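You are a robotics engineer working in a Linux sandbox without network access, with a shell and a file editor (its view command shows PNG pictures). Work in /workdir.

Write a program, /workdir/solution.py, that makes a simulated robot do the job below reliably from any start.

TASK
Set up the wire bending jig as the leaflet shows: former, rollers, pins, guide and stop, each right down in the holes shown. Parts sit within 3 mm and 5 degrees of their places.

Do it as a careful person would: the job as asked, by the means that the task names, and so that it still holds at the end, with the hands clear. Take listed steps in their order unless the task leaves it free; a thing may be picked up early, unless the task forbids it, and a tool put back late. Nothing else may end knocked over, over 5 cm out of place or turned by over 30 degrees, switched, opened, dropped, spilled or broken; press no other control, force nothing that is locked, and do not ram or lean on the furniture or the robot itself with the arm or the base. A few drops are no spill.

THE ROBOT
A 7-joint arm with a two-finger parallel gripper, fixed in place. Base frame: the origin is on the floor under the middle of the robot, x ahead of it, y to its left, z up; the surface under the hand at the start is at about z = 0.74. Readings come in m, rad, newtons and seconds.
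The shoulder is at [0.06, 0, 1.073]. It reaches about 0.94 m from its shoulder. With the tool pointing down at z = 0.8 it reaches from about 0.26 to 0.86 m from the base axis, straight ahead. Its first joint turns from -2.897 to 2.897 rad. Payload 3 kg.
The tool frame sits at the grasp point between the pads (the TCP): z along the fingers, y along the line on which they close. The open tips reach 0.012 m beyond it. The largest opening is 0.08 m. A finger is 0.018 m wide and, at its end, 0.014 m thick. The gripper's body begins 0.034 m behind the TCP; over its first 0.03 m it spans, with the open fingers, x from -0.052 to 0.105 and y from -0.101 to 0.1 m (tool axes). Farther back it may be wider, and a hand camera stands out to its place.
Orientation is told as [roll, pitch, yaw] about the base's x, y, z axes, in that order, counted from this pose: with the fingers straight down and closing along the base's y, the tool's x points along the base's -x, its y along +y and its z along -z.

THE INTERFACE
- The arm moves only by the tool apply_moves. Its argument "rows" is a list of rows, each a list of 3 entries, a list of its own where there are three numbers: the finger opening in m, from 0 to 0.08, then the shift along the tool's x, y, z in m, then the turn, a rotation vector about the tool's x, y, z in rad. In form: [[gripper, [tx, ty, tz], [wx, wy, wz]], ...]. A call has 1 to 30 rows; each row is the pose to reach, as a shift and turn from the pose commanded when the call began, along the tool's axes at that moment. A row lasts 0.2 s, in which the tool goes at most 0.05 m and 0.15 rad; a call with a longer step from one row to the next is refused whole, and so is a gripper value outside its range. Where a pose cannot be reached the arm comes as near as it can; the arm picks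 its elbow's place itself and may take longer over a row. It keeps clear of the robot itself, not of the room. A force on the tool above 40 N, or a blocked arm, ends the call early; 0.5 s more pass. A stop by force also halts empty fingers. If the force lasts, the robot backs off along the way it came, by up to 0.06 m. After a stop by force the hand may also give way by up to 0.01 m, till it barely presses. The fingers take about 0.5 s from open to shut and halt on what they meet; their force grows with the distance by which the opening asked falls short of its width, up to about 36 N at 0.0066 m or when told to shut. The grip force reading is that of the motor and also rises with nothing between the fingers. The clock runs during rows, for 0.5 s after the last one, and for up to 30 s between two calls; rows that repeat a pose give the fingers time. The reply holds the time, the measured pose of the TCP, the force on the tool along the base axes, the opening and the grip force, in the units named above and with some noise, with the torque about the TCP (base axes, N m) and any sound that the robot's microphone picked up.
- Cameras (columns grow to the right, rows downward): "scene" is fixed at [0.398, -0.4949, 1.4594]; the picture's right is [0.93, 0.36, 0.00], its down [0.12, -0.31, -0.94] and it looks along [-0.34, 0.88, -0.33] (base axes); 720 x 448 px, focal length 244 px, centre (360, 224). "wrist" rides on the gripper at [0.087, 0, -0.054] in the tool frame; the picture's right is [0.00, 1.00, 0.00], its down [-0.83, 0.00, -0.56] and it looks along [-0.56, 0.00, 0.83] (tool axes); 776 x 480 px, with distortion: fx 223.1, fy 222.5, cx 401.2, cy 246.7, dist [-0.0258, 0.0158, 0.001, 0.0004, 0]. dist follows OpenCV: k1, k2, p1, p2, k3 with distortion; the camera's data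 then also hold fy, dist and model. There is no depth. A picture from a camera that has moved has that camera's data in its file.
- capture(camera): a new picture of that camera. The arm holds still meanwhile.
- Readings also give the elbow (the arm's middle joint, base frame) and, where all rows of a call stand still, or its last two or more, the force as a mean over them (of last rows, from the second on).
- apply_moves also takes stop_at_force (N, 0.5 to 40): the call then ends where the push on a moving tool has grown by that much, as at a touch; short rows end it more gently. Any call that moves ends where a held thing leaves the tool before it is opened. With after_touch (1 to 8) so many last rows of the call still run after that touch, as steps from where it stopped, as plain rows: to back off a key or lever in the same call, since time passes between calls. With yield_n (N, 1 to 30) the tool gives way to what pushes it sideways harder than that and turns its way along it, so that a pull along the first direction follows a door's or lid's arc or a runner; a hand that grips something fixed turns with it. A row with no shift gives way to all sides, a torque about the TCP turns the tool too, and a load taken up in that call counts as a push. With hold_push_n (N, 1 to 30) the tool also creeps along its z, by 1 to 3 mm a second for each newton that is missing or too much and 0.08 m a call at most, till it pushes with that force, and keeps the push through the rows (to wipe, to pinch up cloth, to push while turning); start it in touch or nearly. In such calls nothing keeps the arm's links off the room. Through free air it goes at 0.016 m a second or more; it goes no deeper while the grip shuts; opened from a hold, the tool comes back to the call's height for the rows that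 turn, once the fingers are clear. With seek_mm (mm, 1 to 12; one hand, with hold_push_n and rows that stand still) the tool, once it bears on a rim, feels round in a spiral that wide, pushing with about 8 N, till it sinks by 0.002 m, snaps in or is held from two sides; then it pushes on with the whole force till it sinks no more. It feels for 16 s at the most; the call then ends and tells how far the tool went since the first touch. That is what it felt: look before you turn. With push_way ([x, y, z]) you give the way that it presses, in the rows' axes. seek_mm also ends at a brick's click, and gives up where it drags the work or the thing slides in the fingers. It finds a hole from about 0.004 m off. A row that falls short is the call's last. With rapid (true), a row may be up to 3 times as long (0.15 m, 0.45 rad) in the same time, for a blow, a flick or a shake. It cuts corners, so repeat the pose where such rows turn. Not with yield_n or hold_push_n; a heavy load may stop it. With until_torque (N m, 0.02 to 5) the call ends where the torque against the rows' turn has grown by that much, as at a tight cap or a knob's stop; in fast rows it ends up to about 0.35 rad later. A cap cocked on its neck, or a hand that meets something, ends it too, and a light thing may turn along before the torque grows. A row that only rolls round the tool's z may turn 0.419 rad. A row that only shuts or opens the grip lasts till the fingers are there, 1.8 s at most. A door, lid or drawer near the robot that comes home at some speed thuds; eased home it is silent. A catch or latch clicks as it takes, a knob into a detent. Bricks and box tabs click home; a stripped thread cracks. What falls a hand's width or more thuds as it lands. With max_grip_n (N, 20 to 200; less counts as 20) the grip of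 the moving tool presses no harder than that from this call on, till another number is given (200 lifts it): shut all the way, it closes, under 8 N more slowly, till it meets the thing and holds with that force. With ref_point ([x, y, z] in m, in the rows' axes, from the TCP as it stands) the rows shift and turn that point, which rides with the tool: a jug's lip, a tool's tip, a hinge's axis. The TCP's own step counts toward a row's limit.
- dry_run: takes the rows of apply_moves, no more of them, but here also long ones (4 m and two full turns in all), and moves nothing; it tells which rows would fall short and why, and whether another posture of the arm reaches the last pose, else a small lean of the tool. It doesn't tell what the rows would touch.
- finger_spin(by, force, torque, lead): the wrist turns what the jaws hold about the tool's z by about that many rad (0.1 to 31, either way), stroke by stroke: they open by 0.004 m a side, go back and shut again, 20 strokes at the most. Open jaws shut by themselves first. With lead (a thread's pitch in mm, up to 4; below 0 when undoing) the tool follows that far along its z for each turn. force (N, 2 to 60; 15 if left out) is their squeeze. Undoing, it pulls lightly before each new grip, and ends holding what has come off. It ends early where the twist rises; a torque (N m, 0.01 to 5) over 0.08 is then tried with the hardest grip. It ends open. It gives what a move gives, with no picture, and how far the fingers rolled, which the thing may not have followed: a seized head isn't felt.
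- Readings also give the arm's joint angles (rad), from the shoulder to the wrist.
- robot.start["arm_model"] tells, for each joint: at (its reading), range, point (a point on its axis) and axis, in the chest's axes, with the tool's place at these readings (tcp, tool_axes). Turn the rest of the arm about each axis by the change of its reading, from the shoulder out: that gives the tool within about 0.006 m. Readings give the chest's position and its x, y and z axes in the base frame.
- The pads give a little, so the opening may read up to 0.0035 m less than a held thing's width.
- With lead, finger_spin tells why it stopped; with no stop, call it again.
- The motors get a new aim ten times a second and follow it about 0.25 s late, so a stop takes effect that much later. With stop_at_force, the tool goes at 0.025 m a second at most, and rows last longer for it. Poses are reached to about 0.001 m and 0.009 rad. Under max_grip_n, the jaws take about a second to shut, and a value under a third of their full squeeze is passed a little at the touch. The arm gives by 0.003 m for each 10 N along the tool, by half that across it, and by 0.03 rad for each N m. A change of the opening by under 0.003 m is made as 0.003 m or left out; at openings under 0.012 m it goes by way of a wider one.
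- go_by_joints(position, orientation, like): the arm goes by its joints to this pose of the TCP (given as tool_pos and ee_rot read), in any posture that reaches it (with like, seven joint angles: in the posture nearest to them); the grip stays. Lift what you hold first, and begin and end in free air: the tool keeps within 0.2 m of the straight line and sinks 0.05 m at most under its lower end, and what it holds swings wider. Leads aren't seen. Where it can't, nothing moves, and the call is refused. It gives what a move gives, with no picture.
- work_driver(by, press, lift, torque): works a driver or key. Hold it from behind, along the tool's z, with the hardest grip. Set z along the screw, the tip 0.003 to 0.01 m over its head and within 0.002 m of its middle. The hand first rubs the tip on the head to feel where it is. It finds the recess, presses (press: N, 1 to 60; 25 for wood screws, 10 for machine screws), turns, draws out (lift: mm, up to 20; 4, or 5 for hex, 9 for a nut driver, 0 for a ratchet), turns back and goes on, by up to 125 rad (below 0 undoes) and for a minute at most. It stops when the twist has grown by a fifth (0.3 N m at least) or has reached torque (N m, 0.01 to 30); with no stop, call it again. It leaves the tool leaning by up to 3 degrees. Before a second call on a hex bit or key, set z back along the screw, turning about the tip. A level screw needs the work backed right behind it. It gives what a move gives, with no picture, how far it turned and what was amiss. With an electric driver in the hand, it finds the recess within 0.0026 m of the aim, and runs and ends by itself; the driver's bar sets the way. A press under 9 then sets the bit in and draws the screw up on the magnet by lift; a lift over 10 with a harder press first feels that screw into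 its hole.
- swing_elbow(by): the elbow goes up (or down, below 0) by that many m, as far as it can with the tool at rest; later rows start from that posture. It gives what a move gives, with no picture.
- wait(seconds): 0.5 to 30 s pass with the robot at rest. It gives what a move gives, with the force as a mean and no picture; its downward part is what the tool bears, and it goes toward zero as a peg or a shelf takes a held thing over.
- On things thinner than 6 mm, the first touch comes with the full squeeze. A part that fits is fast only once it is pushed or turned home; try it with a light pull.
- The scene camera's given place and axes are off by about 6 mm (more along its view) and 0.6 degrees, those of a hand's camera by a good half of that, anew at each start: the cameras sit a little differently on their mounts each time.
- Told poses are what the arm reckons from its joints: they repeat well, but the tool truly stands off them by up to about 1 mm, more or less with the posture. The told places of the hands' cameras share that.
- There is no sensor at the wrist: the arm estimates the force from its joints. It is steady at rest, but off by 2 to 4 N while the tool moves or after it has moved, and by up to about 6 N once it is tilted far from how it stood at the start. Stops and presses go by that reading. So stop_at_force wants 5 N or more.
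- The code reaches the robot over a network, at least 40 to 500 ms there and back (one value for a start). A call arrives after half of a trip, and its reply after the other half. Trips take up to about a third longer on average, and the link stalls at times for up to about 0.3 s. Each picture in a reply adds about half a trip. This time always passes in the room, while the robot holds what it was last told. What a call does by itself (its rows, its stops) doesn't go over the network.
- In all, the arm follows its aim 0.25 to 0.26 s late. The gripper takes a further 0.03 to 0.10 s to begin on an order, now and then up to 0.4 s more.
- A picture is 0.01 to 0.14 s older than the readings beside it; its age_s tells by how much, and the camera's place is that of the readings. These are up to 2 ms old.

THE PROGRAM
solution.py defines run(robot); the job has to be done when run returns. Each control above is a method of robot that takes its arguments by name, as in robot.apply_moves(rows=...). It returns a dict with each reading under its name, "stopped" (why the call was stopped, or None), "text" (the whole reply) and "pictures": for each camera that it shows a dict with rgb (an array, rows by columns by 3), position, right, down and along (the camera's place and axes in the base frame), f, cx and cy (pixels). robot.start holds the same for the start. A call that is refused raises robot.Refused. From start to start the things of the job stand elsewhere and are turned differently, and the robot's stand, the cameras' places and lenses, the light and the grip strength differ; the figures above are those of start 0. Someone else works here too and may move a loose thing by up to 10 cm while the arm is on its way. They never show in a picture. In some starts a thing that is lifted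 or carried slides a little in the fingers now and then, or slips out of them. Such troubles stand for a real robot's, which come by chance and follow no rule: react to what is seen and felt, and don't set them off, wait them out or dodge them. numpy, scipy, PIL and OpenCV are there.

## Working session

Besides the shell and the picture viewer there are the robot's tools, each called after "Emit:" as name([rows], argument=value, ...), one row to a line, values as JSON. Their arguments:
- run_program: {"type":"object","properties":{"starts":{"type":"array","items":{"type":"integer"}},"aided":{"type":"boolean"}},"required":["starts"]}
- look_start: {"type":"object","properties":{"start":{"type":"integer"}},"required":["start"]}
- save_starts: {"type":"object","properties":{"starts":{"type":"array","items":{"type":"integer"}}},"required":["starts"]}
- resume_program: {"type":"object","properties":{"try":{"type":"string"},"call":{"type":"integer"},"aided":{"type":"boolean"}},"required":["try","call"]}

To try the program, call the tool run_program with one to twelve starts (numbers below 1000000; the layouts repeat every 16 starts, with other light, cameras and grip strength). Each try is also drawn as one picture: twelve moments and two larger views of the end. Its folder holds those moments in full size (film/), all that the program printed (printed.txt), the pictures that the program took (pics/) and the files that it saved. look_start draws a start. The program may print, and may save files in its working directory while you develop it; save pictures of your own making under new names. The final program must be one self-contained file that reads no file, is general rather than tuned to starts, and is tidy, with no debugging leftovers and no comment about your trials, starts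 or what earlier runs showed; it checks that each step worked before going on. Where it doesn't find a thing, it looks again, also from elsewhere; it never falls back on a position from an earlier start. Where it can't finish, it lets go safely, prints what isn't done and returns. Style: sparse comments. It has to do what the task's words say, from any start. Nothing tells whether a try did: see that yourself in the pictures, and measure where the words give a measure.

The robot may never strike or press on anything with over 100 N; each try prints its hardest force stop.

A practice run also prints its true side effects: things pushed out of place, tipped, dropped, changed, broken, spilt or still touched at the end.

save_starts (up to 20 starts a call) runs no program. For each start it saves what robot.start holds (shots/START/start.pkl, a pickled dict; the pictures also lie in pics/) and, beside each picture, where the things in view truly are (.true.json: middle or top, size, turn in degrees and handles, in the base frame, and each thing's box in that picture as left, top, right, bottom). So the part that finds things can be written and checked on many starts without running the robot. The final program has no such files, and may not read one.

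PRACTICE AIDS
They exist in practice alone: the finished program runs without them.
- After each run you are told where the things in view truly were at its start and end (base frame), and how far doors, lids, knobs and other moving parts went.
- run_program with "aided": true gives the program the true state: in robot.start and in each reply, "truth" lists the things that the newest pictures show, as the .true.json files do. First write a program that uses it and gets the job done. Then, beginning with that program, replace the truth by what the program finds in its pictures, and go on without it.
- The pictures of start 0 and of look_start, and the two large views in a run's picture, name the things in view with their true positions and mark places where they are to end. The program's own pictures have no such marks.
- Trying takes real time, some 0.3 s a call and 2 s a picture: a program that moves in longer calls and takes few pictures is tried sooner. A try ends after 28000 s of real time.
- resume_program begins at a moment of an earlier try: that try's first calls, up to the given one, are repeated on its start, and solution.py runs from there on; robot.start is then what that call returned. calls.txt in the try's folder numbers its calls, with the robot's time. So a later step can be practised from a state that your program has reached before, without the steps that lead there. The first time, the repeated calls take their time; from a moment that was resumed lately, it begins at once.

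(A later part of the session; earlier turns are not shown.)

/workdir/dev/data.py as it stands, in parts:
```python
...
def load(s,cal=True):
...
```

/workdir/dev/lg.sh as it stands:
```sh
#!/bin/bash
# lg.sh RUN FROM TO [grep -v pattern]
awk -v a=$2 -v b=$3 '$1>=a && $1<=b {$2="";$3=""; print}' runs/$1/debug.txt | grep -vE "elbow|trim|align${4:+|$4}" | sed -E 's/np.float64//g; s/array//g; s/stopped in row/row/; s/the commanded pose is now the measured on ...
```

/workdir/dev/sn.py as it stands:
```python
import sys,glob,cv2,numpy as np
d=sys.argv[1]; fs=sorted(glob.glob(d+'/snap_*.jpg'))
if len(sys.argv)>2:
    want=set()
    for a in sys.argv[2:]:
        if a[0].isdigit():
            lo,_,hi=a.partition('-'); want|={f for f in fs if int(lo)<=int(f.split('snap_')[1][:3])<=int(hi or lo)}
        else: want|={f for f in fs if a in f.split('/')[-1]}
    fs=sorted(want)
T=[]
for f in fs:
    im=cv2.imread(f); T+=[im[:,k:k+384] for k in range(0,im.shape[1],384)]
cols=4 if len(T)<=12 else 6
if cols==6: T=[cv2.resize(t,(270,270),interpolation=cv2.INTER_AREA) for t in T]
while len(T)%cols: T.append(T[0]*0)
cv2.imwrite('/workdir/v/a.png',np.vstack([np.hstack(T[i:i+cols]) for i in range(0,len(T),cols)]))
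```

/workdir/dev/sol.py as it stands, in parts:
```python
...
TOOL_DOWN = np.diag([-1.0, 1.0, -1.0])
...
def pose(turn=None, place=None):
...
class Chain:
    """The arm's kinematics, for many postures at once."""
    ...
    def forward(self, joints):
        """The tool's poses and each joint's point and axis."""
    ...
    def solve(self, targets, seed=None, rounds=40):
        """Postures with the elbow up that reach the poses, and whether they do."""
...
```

```bash
cd /workdir; ls runs/015_start22/*.jpg | sed 's/.*snap_//;s/.jpg//' | tr '\n' ' '; python dev/sn.py runs/015_start22 28-35; cp v/a.png v/b.png;  ls runs/015_start16/*.jpg | sed 's/.*snap_//;s/.jpg//' | tr '\n' ' ' | cut -c 900-1500; grep -n -i "short\|reach" runs/015_start22/calls.txt | tail -5 | cut -c1-400; tail -3 runs/015_start22/calls.txt | cut -c1-300
```

```text
001_examine 002_last 003_hand 004_hand 005_hand 006_hand 007_hand 008_sits 009_examine 010_last 011_hand 012_hand 013_sits 014_examine 015_last 016_hand 017_hand 018_sits 019_examine 020_last 021_hand 022_hand 023_sits 024_examine 025_last 026_hand 027_hand 028_sits 029_examine 030_last 031_hand 032_hand 033_hand 034_hand 035_hand 036_hand 037_examine 038_last ast 092_hand 093_examine 094_other 095_examine 096_last 097_hand 098_examine 099_last 100_hand 101_examine 102_last 103_hand 104_hand 105_examine 106_last 107_hand 108_examine 109_last 110_hand 111_examine 112_last 113_hand 114_examine 115_last 116_hand 117_hand 118_sits 119_sits 120_sits 121_sits 122_examine 123_sits 124_sits 125_sits 126_sits 127_sits 128_examine 129_sits 130_sits 131_sits 132_sits 133_sits 134_examine 135_sits 136_sits 137_sits 138_sits 139_sits 140_examine 141_sits 142_sits 143_sits 144_sits 145_sits 146_examine 147_sits 148_sits 149_sits 150_sits 151_sits 152_examine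 153_s
369 970.0 s capture
370 972.8 s apply_moves
371 974.1 s apply_moves
```

View /workdir/v/b.png

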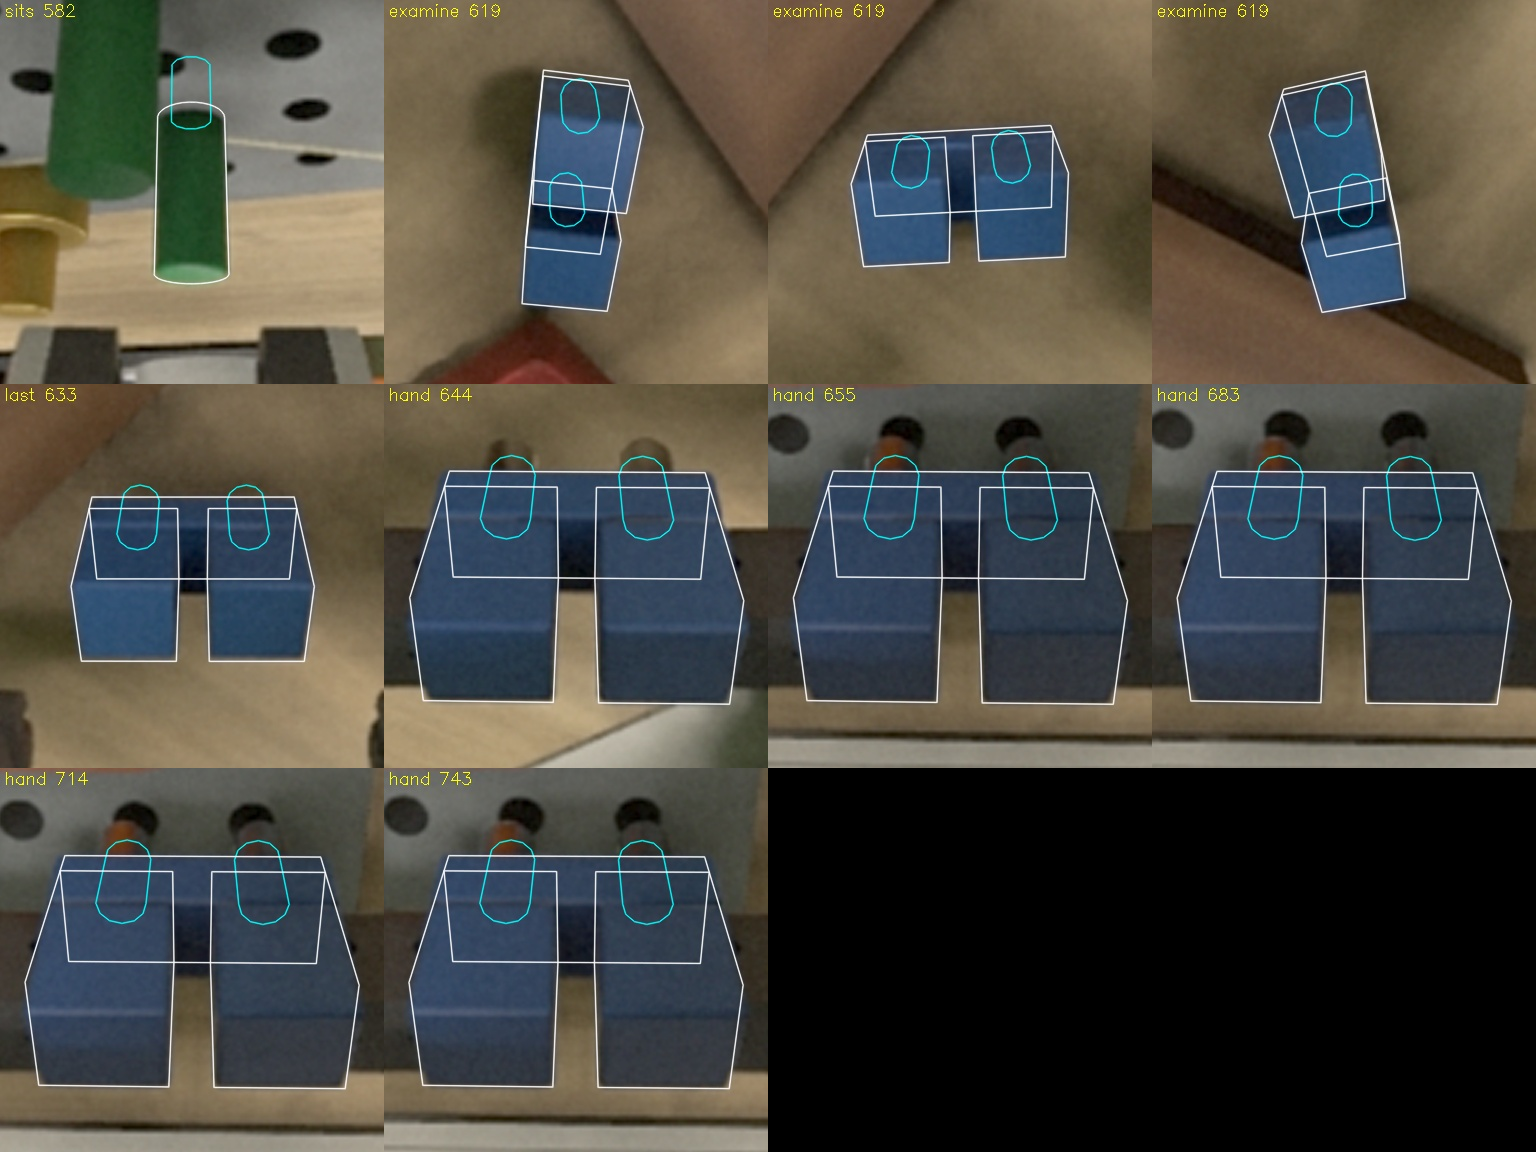

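```bash
cd /workdir; dev/lg.sh 015_start16 2299 2410; ls runs/015_start16/*.jpg | sed 's/.*snap_//;s/.jpg//' | sed -n '88,94p' | tr '\n' ' '; python dev/sn.py runs/015_start16 90-92 118;  python - <<'E'
import pickle
S=pickle.load(open('shots/0/start.pkl','rb')) if __import__('os').path.exists('shots/0/start.pkl') else None
print(S['arm_model']['range'] if S else __import__('os').listdir('shots'))
E
```

```text
2299.8 examine stop fit 0.97 (([356.452, 355.604, 753.225]), 'tilt 1.0')
2299.8 PLAN stop picks cost 0.29 (0, 18, 0, 90, 43.4, 0.05) z [0.106 0.104 -0.989] goal [0.587 -0.138 0.76 ] True z [-0. -0.131 -0.991]
2317.2 last look agree 0.72 fit 0.96 [0.368 0.189 0.044]
2323.6 closed None width 43.8/43.4 36.4 [-0.6, 1.0, 1.2] [0.423 -0.24 -0.132]
2326.3 hand 0 agree 0.49 fit 0.92 [-0.117 0.063 -0.11 ] [-0. -0. 0.001] width 43.8
2340.7 hand 0 agree 0.46 fit 0.75 [-0.038 0.045 -0.046] [-0. -0. 0.] width 43.8
2340.7 hand 0.5 agree 0.84 fit 0.97 [-10.751 0.198 5.587] [-0.011 -0.689 -0.002] width 43.8
2343.4 replan ((1.4502806624568385), ([0.675, -0.001, 0.76 ]))
2357.8 hand 0 agree 0.43 fit 0.91 [0.072 -0.03 0.058] [0. 0.001 -0. ] width 43.8
2364.9 insert stop row 17: the force o [1.683 0.006 0.501] [3.8, -1.4, 2.2]
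2404.6 examine stop fit 0.96 (([676.635, -1.204, 769.683]), 'tilt 88.4')
2404.6 PLAN stop picks cost 5.21 (0, 18, 0, 90, 43.4, 0.05) z [0.028 0.008 -1. ] goal [0.413 0.24 0.749] False z [0. -0. -1.]
088_hand 089_hand 090_examine 091_last 092_hand 093_examine 094_other [[-2.86234, 2.86234], [-1.72788, 1.72788], [-2.86234, 2.86234], [0.10472, 3.03687], [-2.86234, 2.86234], [-0.57596, 3.12414], [-3.64774, 2.07694]]
```

View /workdir/v/a.png

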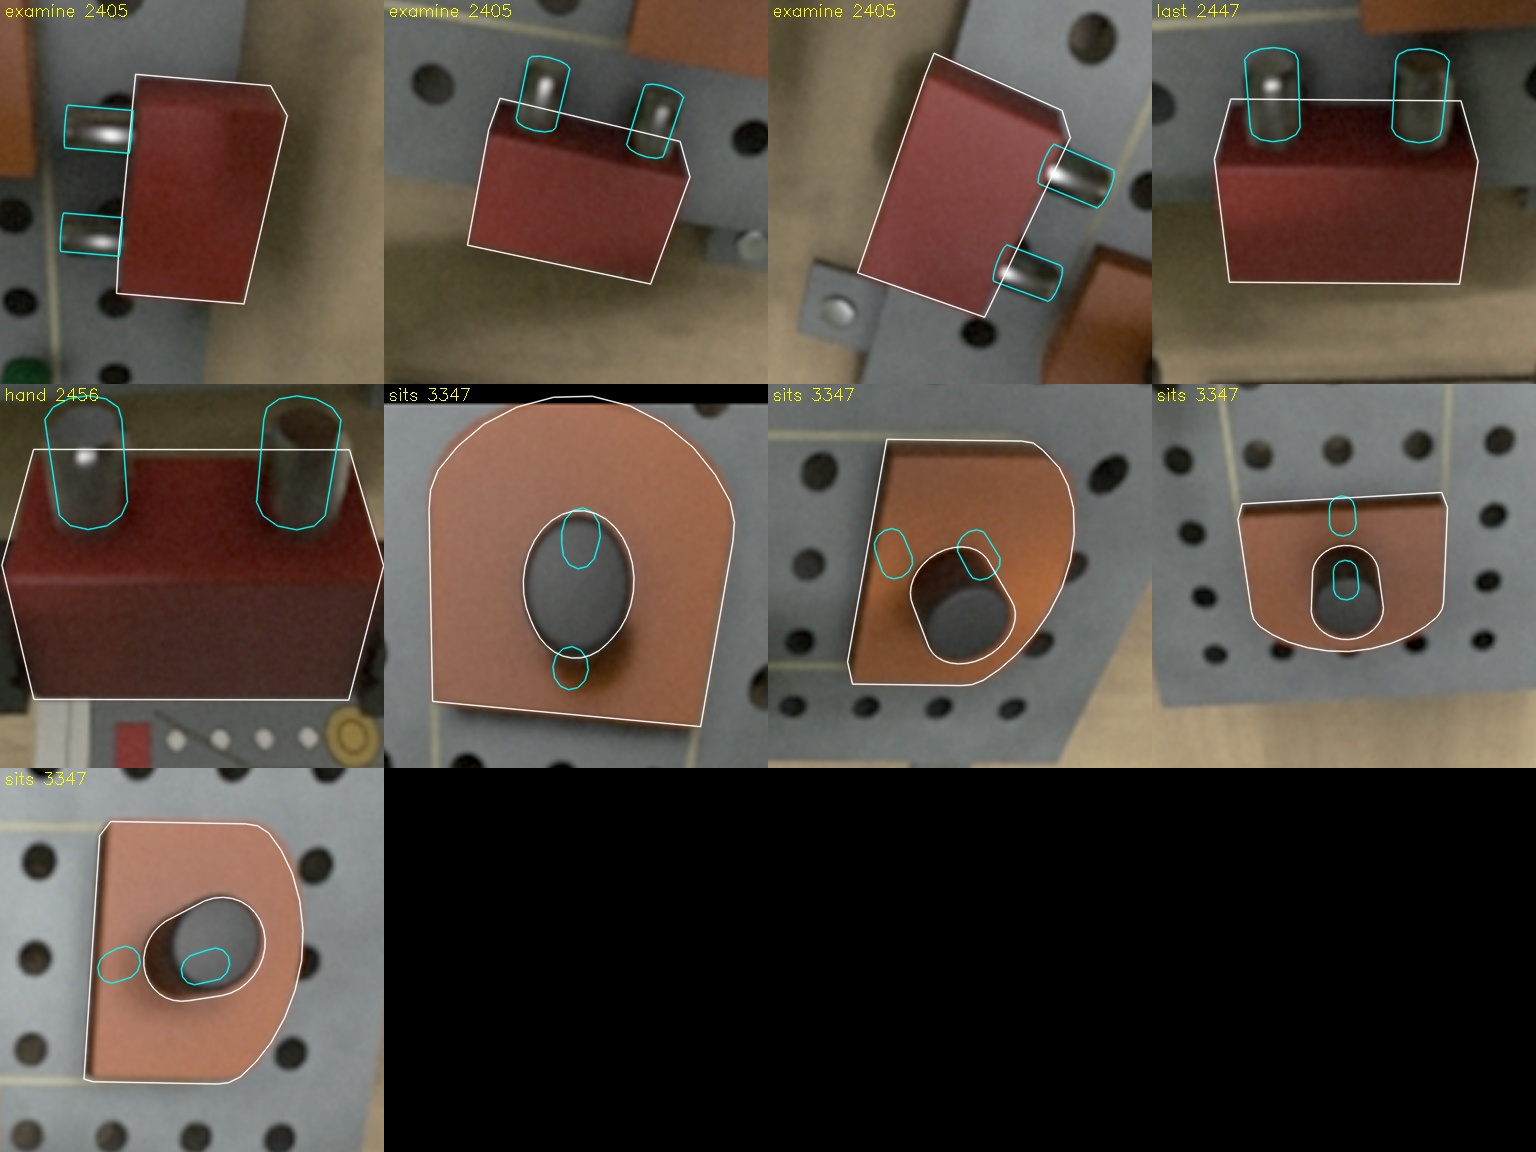

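```bash
cd /workdir; python dev/sn.py runs/015_start16 86-89; cp v/a.png v/b.png; python dev/sn.py runs/015_start22 3-7 26-27; python - <<'E'
import cv2,numpy as np
a=cv2.imread('v/b.png'); b=cv2.imread('v/a.png'); cv2.imwrite('v/a.png',np.vstack([a,b]))
E
dev/lg.sh 015_start22 100 180
```

```text
108.4 examine former fit 0.94 (([685.58 , 356.19 , 758.853]), 'tilt 0.3')
108.4 PLAN former picks cost 0.02 (0, 24, 12.6, None, 21.6, 0) z [-0.005 -0.002 -1. ] goal [0.626 -0.026 0.761] True z [0. 0. -1.]
123.9 last look agree 0.71 fit 0.93 [-0.189 -0.67 -0.014]
131.5 closed None width 21.3/21.6 36.7 [-1.5, -0.8, -1.0] [-0.242 -0.166 -0.341]
134.5 hand 0 agree 0.75 fit 0.97 [0.035 -0.126 0.003] [0. 0. -0.002] width 21.3
145.6 hand 0 agree 0.18 fit 0.96 [0.159 -0.008 0.08 ] [0. 0. 0.001] width 21.1
145.6 hand 0.15 agree 0.38 fit 0.96 [0.02 -0.037 2.638] [0. 0. -0.002] width 21.1
145.6 hand 0.15 agree 0.41 fit 0.96 [0.019 -0.037 2.657] [0. 0. -0.002] width 21.1
145.6 hand 0.5 agree 0.92 fit 0.96 [4.201 0.465 2.688] [-0.019 0.191 -0.047] width 21.1
145.6 hand 0.5 agree 0.93 fit 0.96 [4.345 0.422 2.741] [-0.018 0.197 -0.046] width 21.1
145.6 hand 0.5 agree 0.94 fit 0.96 [4.268 0.434 2.722] [-0.018 0.194 -0.047] width 21.1
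153.6 hand 0 agree 0.92 fit 0.97 [-0.011 0.067 0.02 ] [-0. -0. 0.001] width 21.1
159.9 insert former row 8: the force on [0.166 -0.093 13.432] [-1.5, -0.5, -0.2]
167.9 SEEK [-4.134 -0.293 6.532] [2.8, 1.2, 0.0] row 5: it sank and bears again, or is held from two sides; 
174.0 hand 0 agree 0.68 fit 0.93 [-0.021 -0.162 -0.042] [0. 0. -0.005] width 21.1
```

View /workdir/v/a.png

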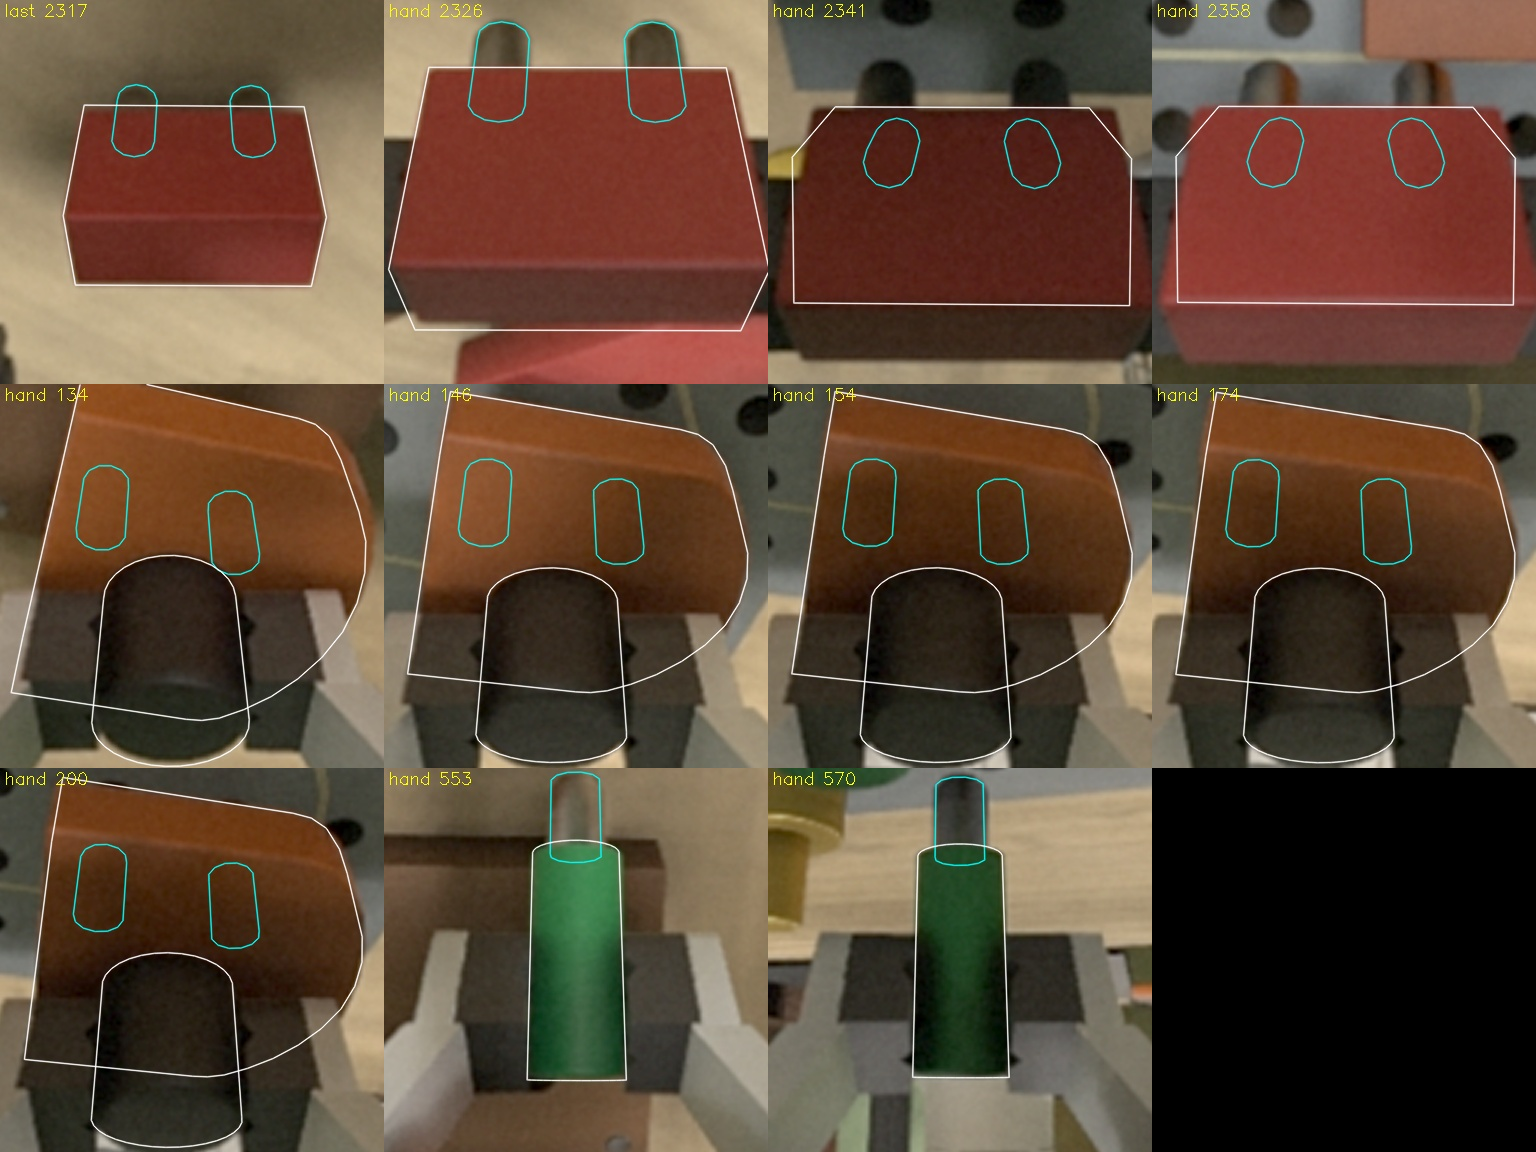

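```bash
cd /workdir; cat > dev/t26.py <<'E'
from data import *
S=pickle.load(open('shots/0/start.pkl','rb')); ch=Chain(S)
for q in ([0.197,-0.194,0.028,2.752,-0.084,0.688,-0.229],[-0.155,-0.323,-0.332,2.611,-0.119,0.852,-0.403],[0.232,-0.211,-0.01,2.784,-0.089,0.597,-0.216]):
    T=ch.forward(np.array([q]))[0][0]; print(T[:3,3],T[:3,2])
for p in ([0.34,0,1.0],[0.34,0.27,1.0],[0.36,-0.4,1.0],[0.42,0,1.0],[0.42,0,0.9],[0.3,0,0.8]): print(p,ch.solve(pose(TOOL_DOWN,p)))
E
python dev/t26.py; awk '$1>805 && $1<830' runs/015_start22/debug.txt | cut -c1-200; sed -n '305,316p' runs/015_start22/calls.txt; grep -h elbow runs/015*/debug.txt | awk '{print $(NF-1), $NF}' | sed 's/np.float64//g; s/[(),]//g' | sort -g | tail -4
```

```text
[0.419  0.0756 0.9091] [-0.0866 -0.0798 -0.993 ]
[ 0.4232 -0.1888  0.9948] [-0.0035  0.0178 -0.9998]
[0.4248 0.0788 0.9108] [-0.0152 -0.0524 -0.9985]
[0.34, 0, 1.0] (array([[ 0.6059, -0.9751, -0.6572,  2.9369, -0.5898,  1.142 ,  0.4688]]), array([ True]))
[0.34, 0.27, 1.0] (array([[ 0.7274, -0.3886,  0.0408,  2.6753,  0.0204,  0.8549,  0.7517]]), array([ True]))
[0.36, -0.4, 1.0] (array([[-0.8973, -0.0522, -0.0301,  2.3277, -0.0022,  0.8663, -0.9261]]), array([ True]))
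[0.42, 0, 1.0] (array([[-0.    , -0.4878, -0.    ,  2.7575, -0.0002,  0.8722, -0.    ]]), array([ True]))
[0.42, 0, 0.9] (array([[-0.    , -0.2255, -0.    ,  2.8485, -0.0002,  0.5188,  0.    ]]), array([ True]))
[0.3, 0, 0.8] (array([[ 1.0077,  0.489 , -1.2655,  2.8749, -1.7827, -0.476 ,  1.5879]]), array([ True]))
 805.5   30 1017    elbow [ 0.518  0.382  0.269  2.281 -0.227  0.681 -0.096] None (np.float64(0.00019999999999997797), np.float64(0.02164691598640538))
 809.7   30 1023 laid [-0.83   0.673  8.716] [-1.2, -1.3, -1.6]
 815.0   30 1028    elbow [ 0.52   0.387  0.272  2.253 -0.223  0.703 -0.096] None (np.float64(0.0012565243625562402), np.float64(0.02164691598640538))
 819.9   30 1033 short [ 0.42  -0.188  1.   ] [ 0.  0. -1.] [ 0.197 -0.194  0.028  2.752 -0.084  0.688 -0.229]
 819.9   30 1033 RETRY the arm fell short
 824.9   30 1038 short [ 0.42  -0.188  1.   ] [ 0.  0. -1.] [-0.155 -0.323 -0.332  2.611 -0.119  0.852 -0.403]
 824.9   30 1038 RETRY the arm fell short
 827.5   30 1040    elbow [-0.161 -0.344 -0.33   2.613 -0.126  0.869 -0.401] None (np.float64(0.0008231517410809793), np.float64(0.021825392573299546))
305 811.7 s apply_moves
306 813.8 s apply_moves
307 815.0 s swing_elbow
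308 819.9 s apply_moves
309 824.9 s apply_moves
310 826.3 s apply_moves
311 827.5 s swing_elbow
312 828.0 s capture
313 830.7 s apply_moves
314 831.1 s capture
315 833.8 s apply_moves
316 835.1 s swing_elbow
0.0026749157559090727 0.01802391211717649
0.002717448117529429 0.010717497457431788
0.0030268018029574687 0.018339052963410412
0.003047261091820361 0.018339052963410412
```

```bash
cd /workdir; grep -h "elbow" runs/01[45]*/debug.txt | sed 's/.*elbow \[//; s/\].*//' | sort -k4 -g | tail -5; grep -h " J " runs/013*/debug.txt | sed 's/.*J \[//; s/\] \[/ | /; s/\].*//' | sort -k4 -g | tail -3; python - <<'E'
import pickle,glob,numpy as np
Q=[]
for f in glob.glob('runs/00[678]_*/log.pkl'):
    D=pickle.load(open(f,'rb')); Q+=[(l['o']['joint angles'],l['o']['tool_pos'],l['o']['ee_rot']) for l in D['log']]
Q.sort(key=lambda q:-q[0][3])
for q in Q[:4]: print(q)
E
```

```text
-0.279  0.091  0.262  2.868  0.089  0.101 -1.045
 0.227  0.089 -0.288  2.869  0.014  0.094  0.824
-0.305  0.089  0.284  2.869  0.063  0.094 -0.99 
-0.276  0.086  0.265  2.871  0.098  0.098 -1.028
-0.187  0.201  0.251  2.894  0.461 -0.148 -0.414
 0.447 -0.564 -0.817  2.66  -0.503  0.955  0.021 |  0.42  -0.137  1.   
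-0.209 -0.4   -0.155  2.679 -0.082  0.862 -0.298 |  0.421 -0.137  1.   
-0.211 -0.415 -0.155  2.69  -0.084  0.866 -0.297 |  0.417 -0.136  1.001
([0.674, 0.007, -0.675, 2.827, 0.026, 0.309, 1.075], [0.4278, -0.0017, 0.8408], [0.002, 0.004, -1.101])
([0.599, 0.014, -0.49, 2.82, 0.019, 0.309, -1.011], [0.428, 0.0379, 0.8406], [-0.002, 0.0, 1.101])
([-0.122, 0.002, 0.592, 2.817, -0.003, 0.321, 1.576], [0.391, 0.1679, 0.8441], [0.002, 0.0, -1.103])
([0.41, 0.021, -0.091, 2.794, -0.005, 0.325, 1.429], [0.42, 0.1188, 0.8433], [0.002, -0.003, -1.104])
```

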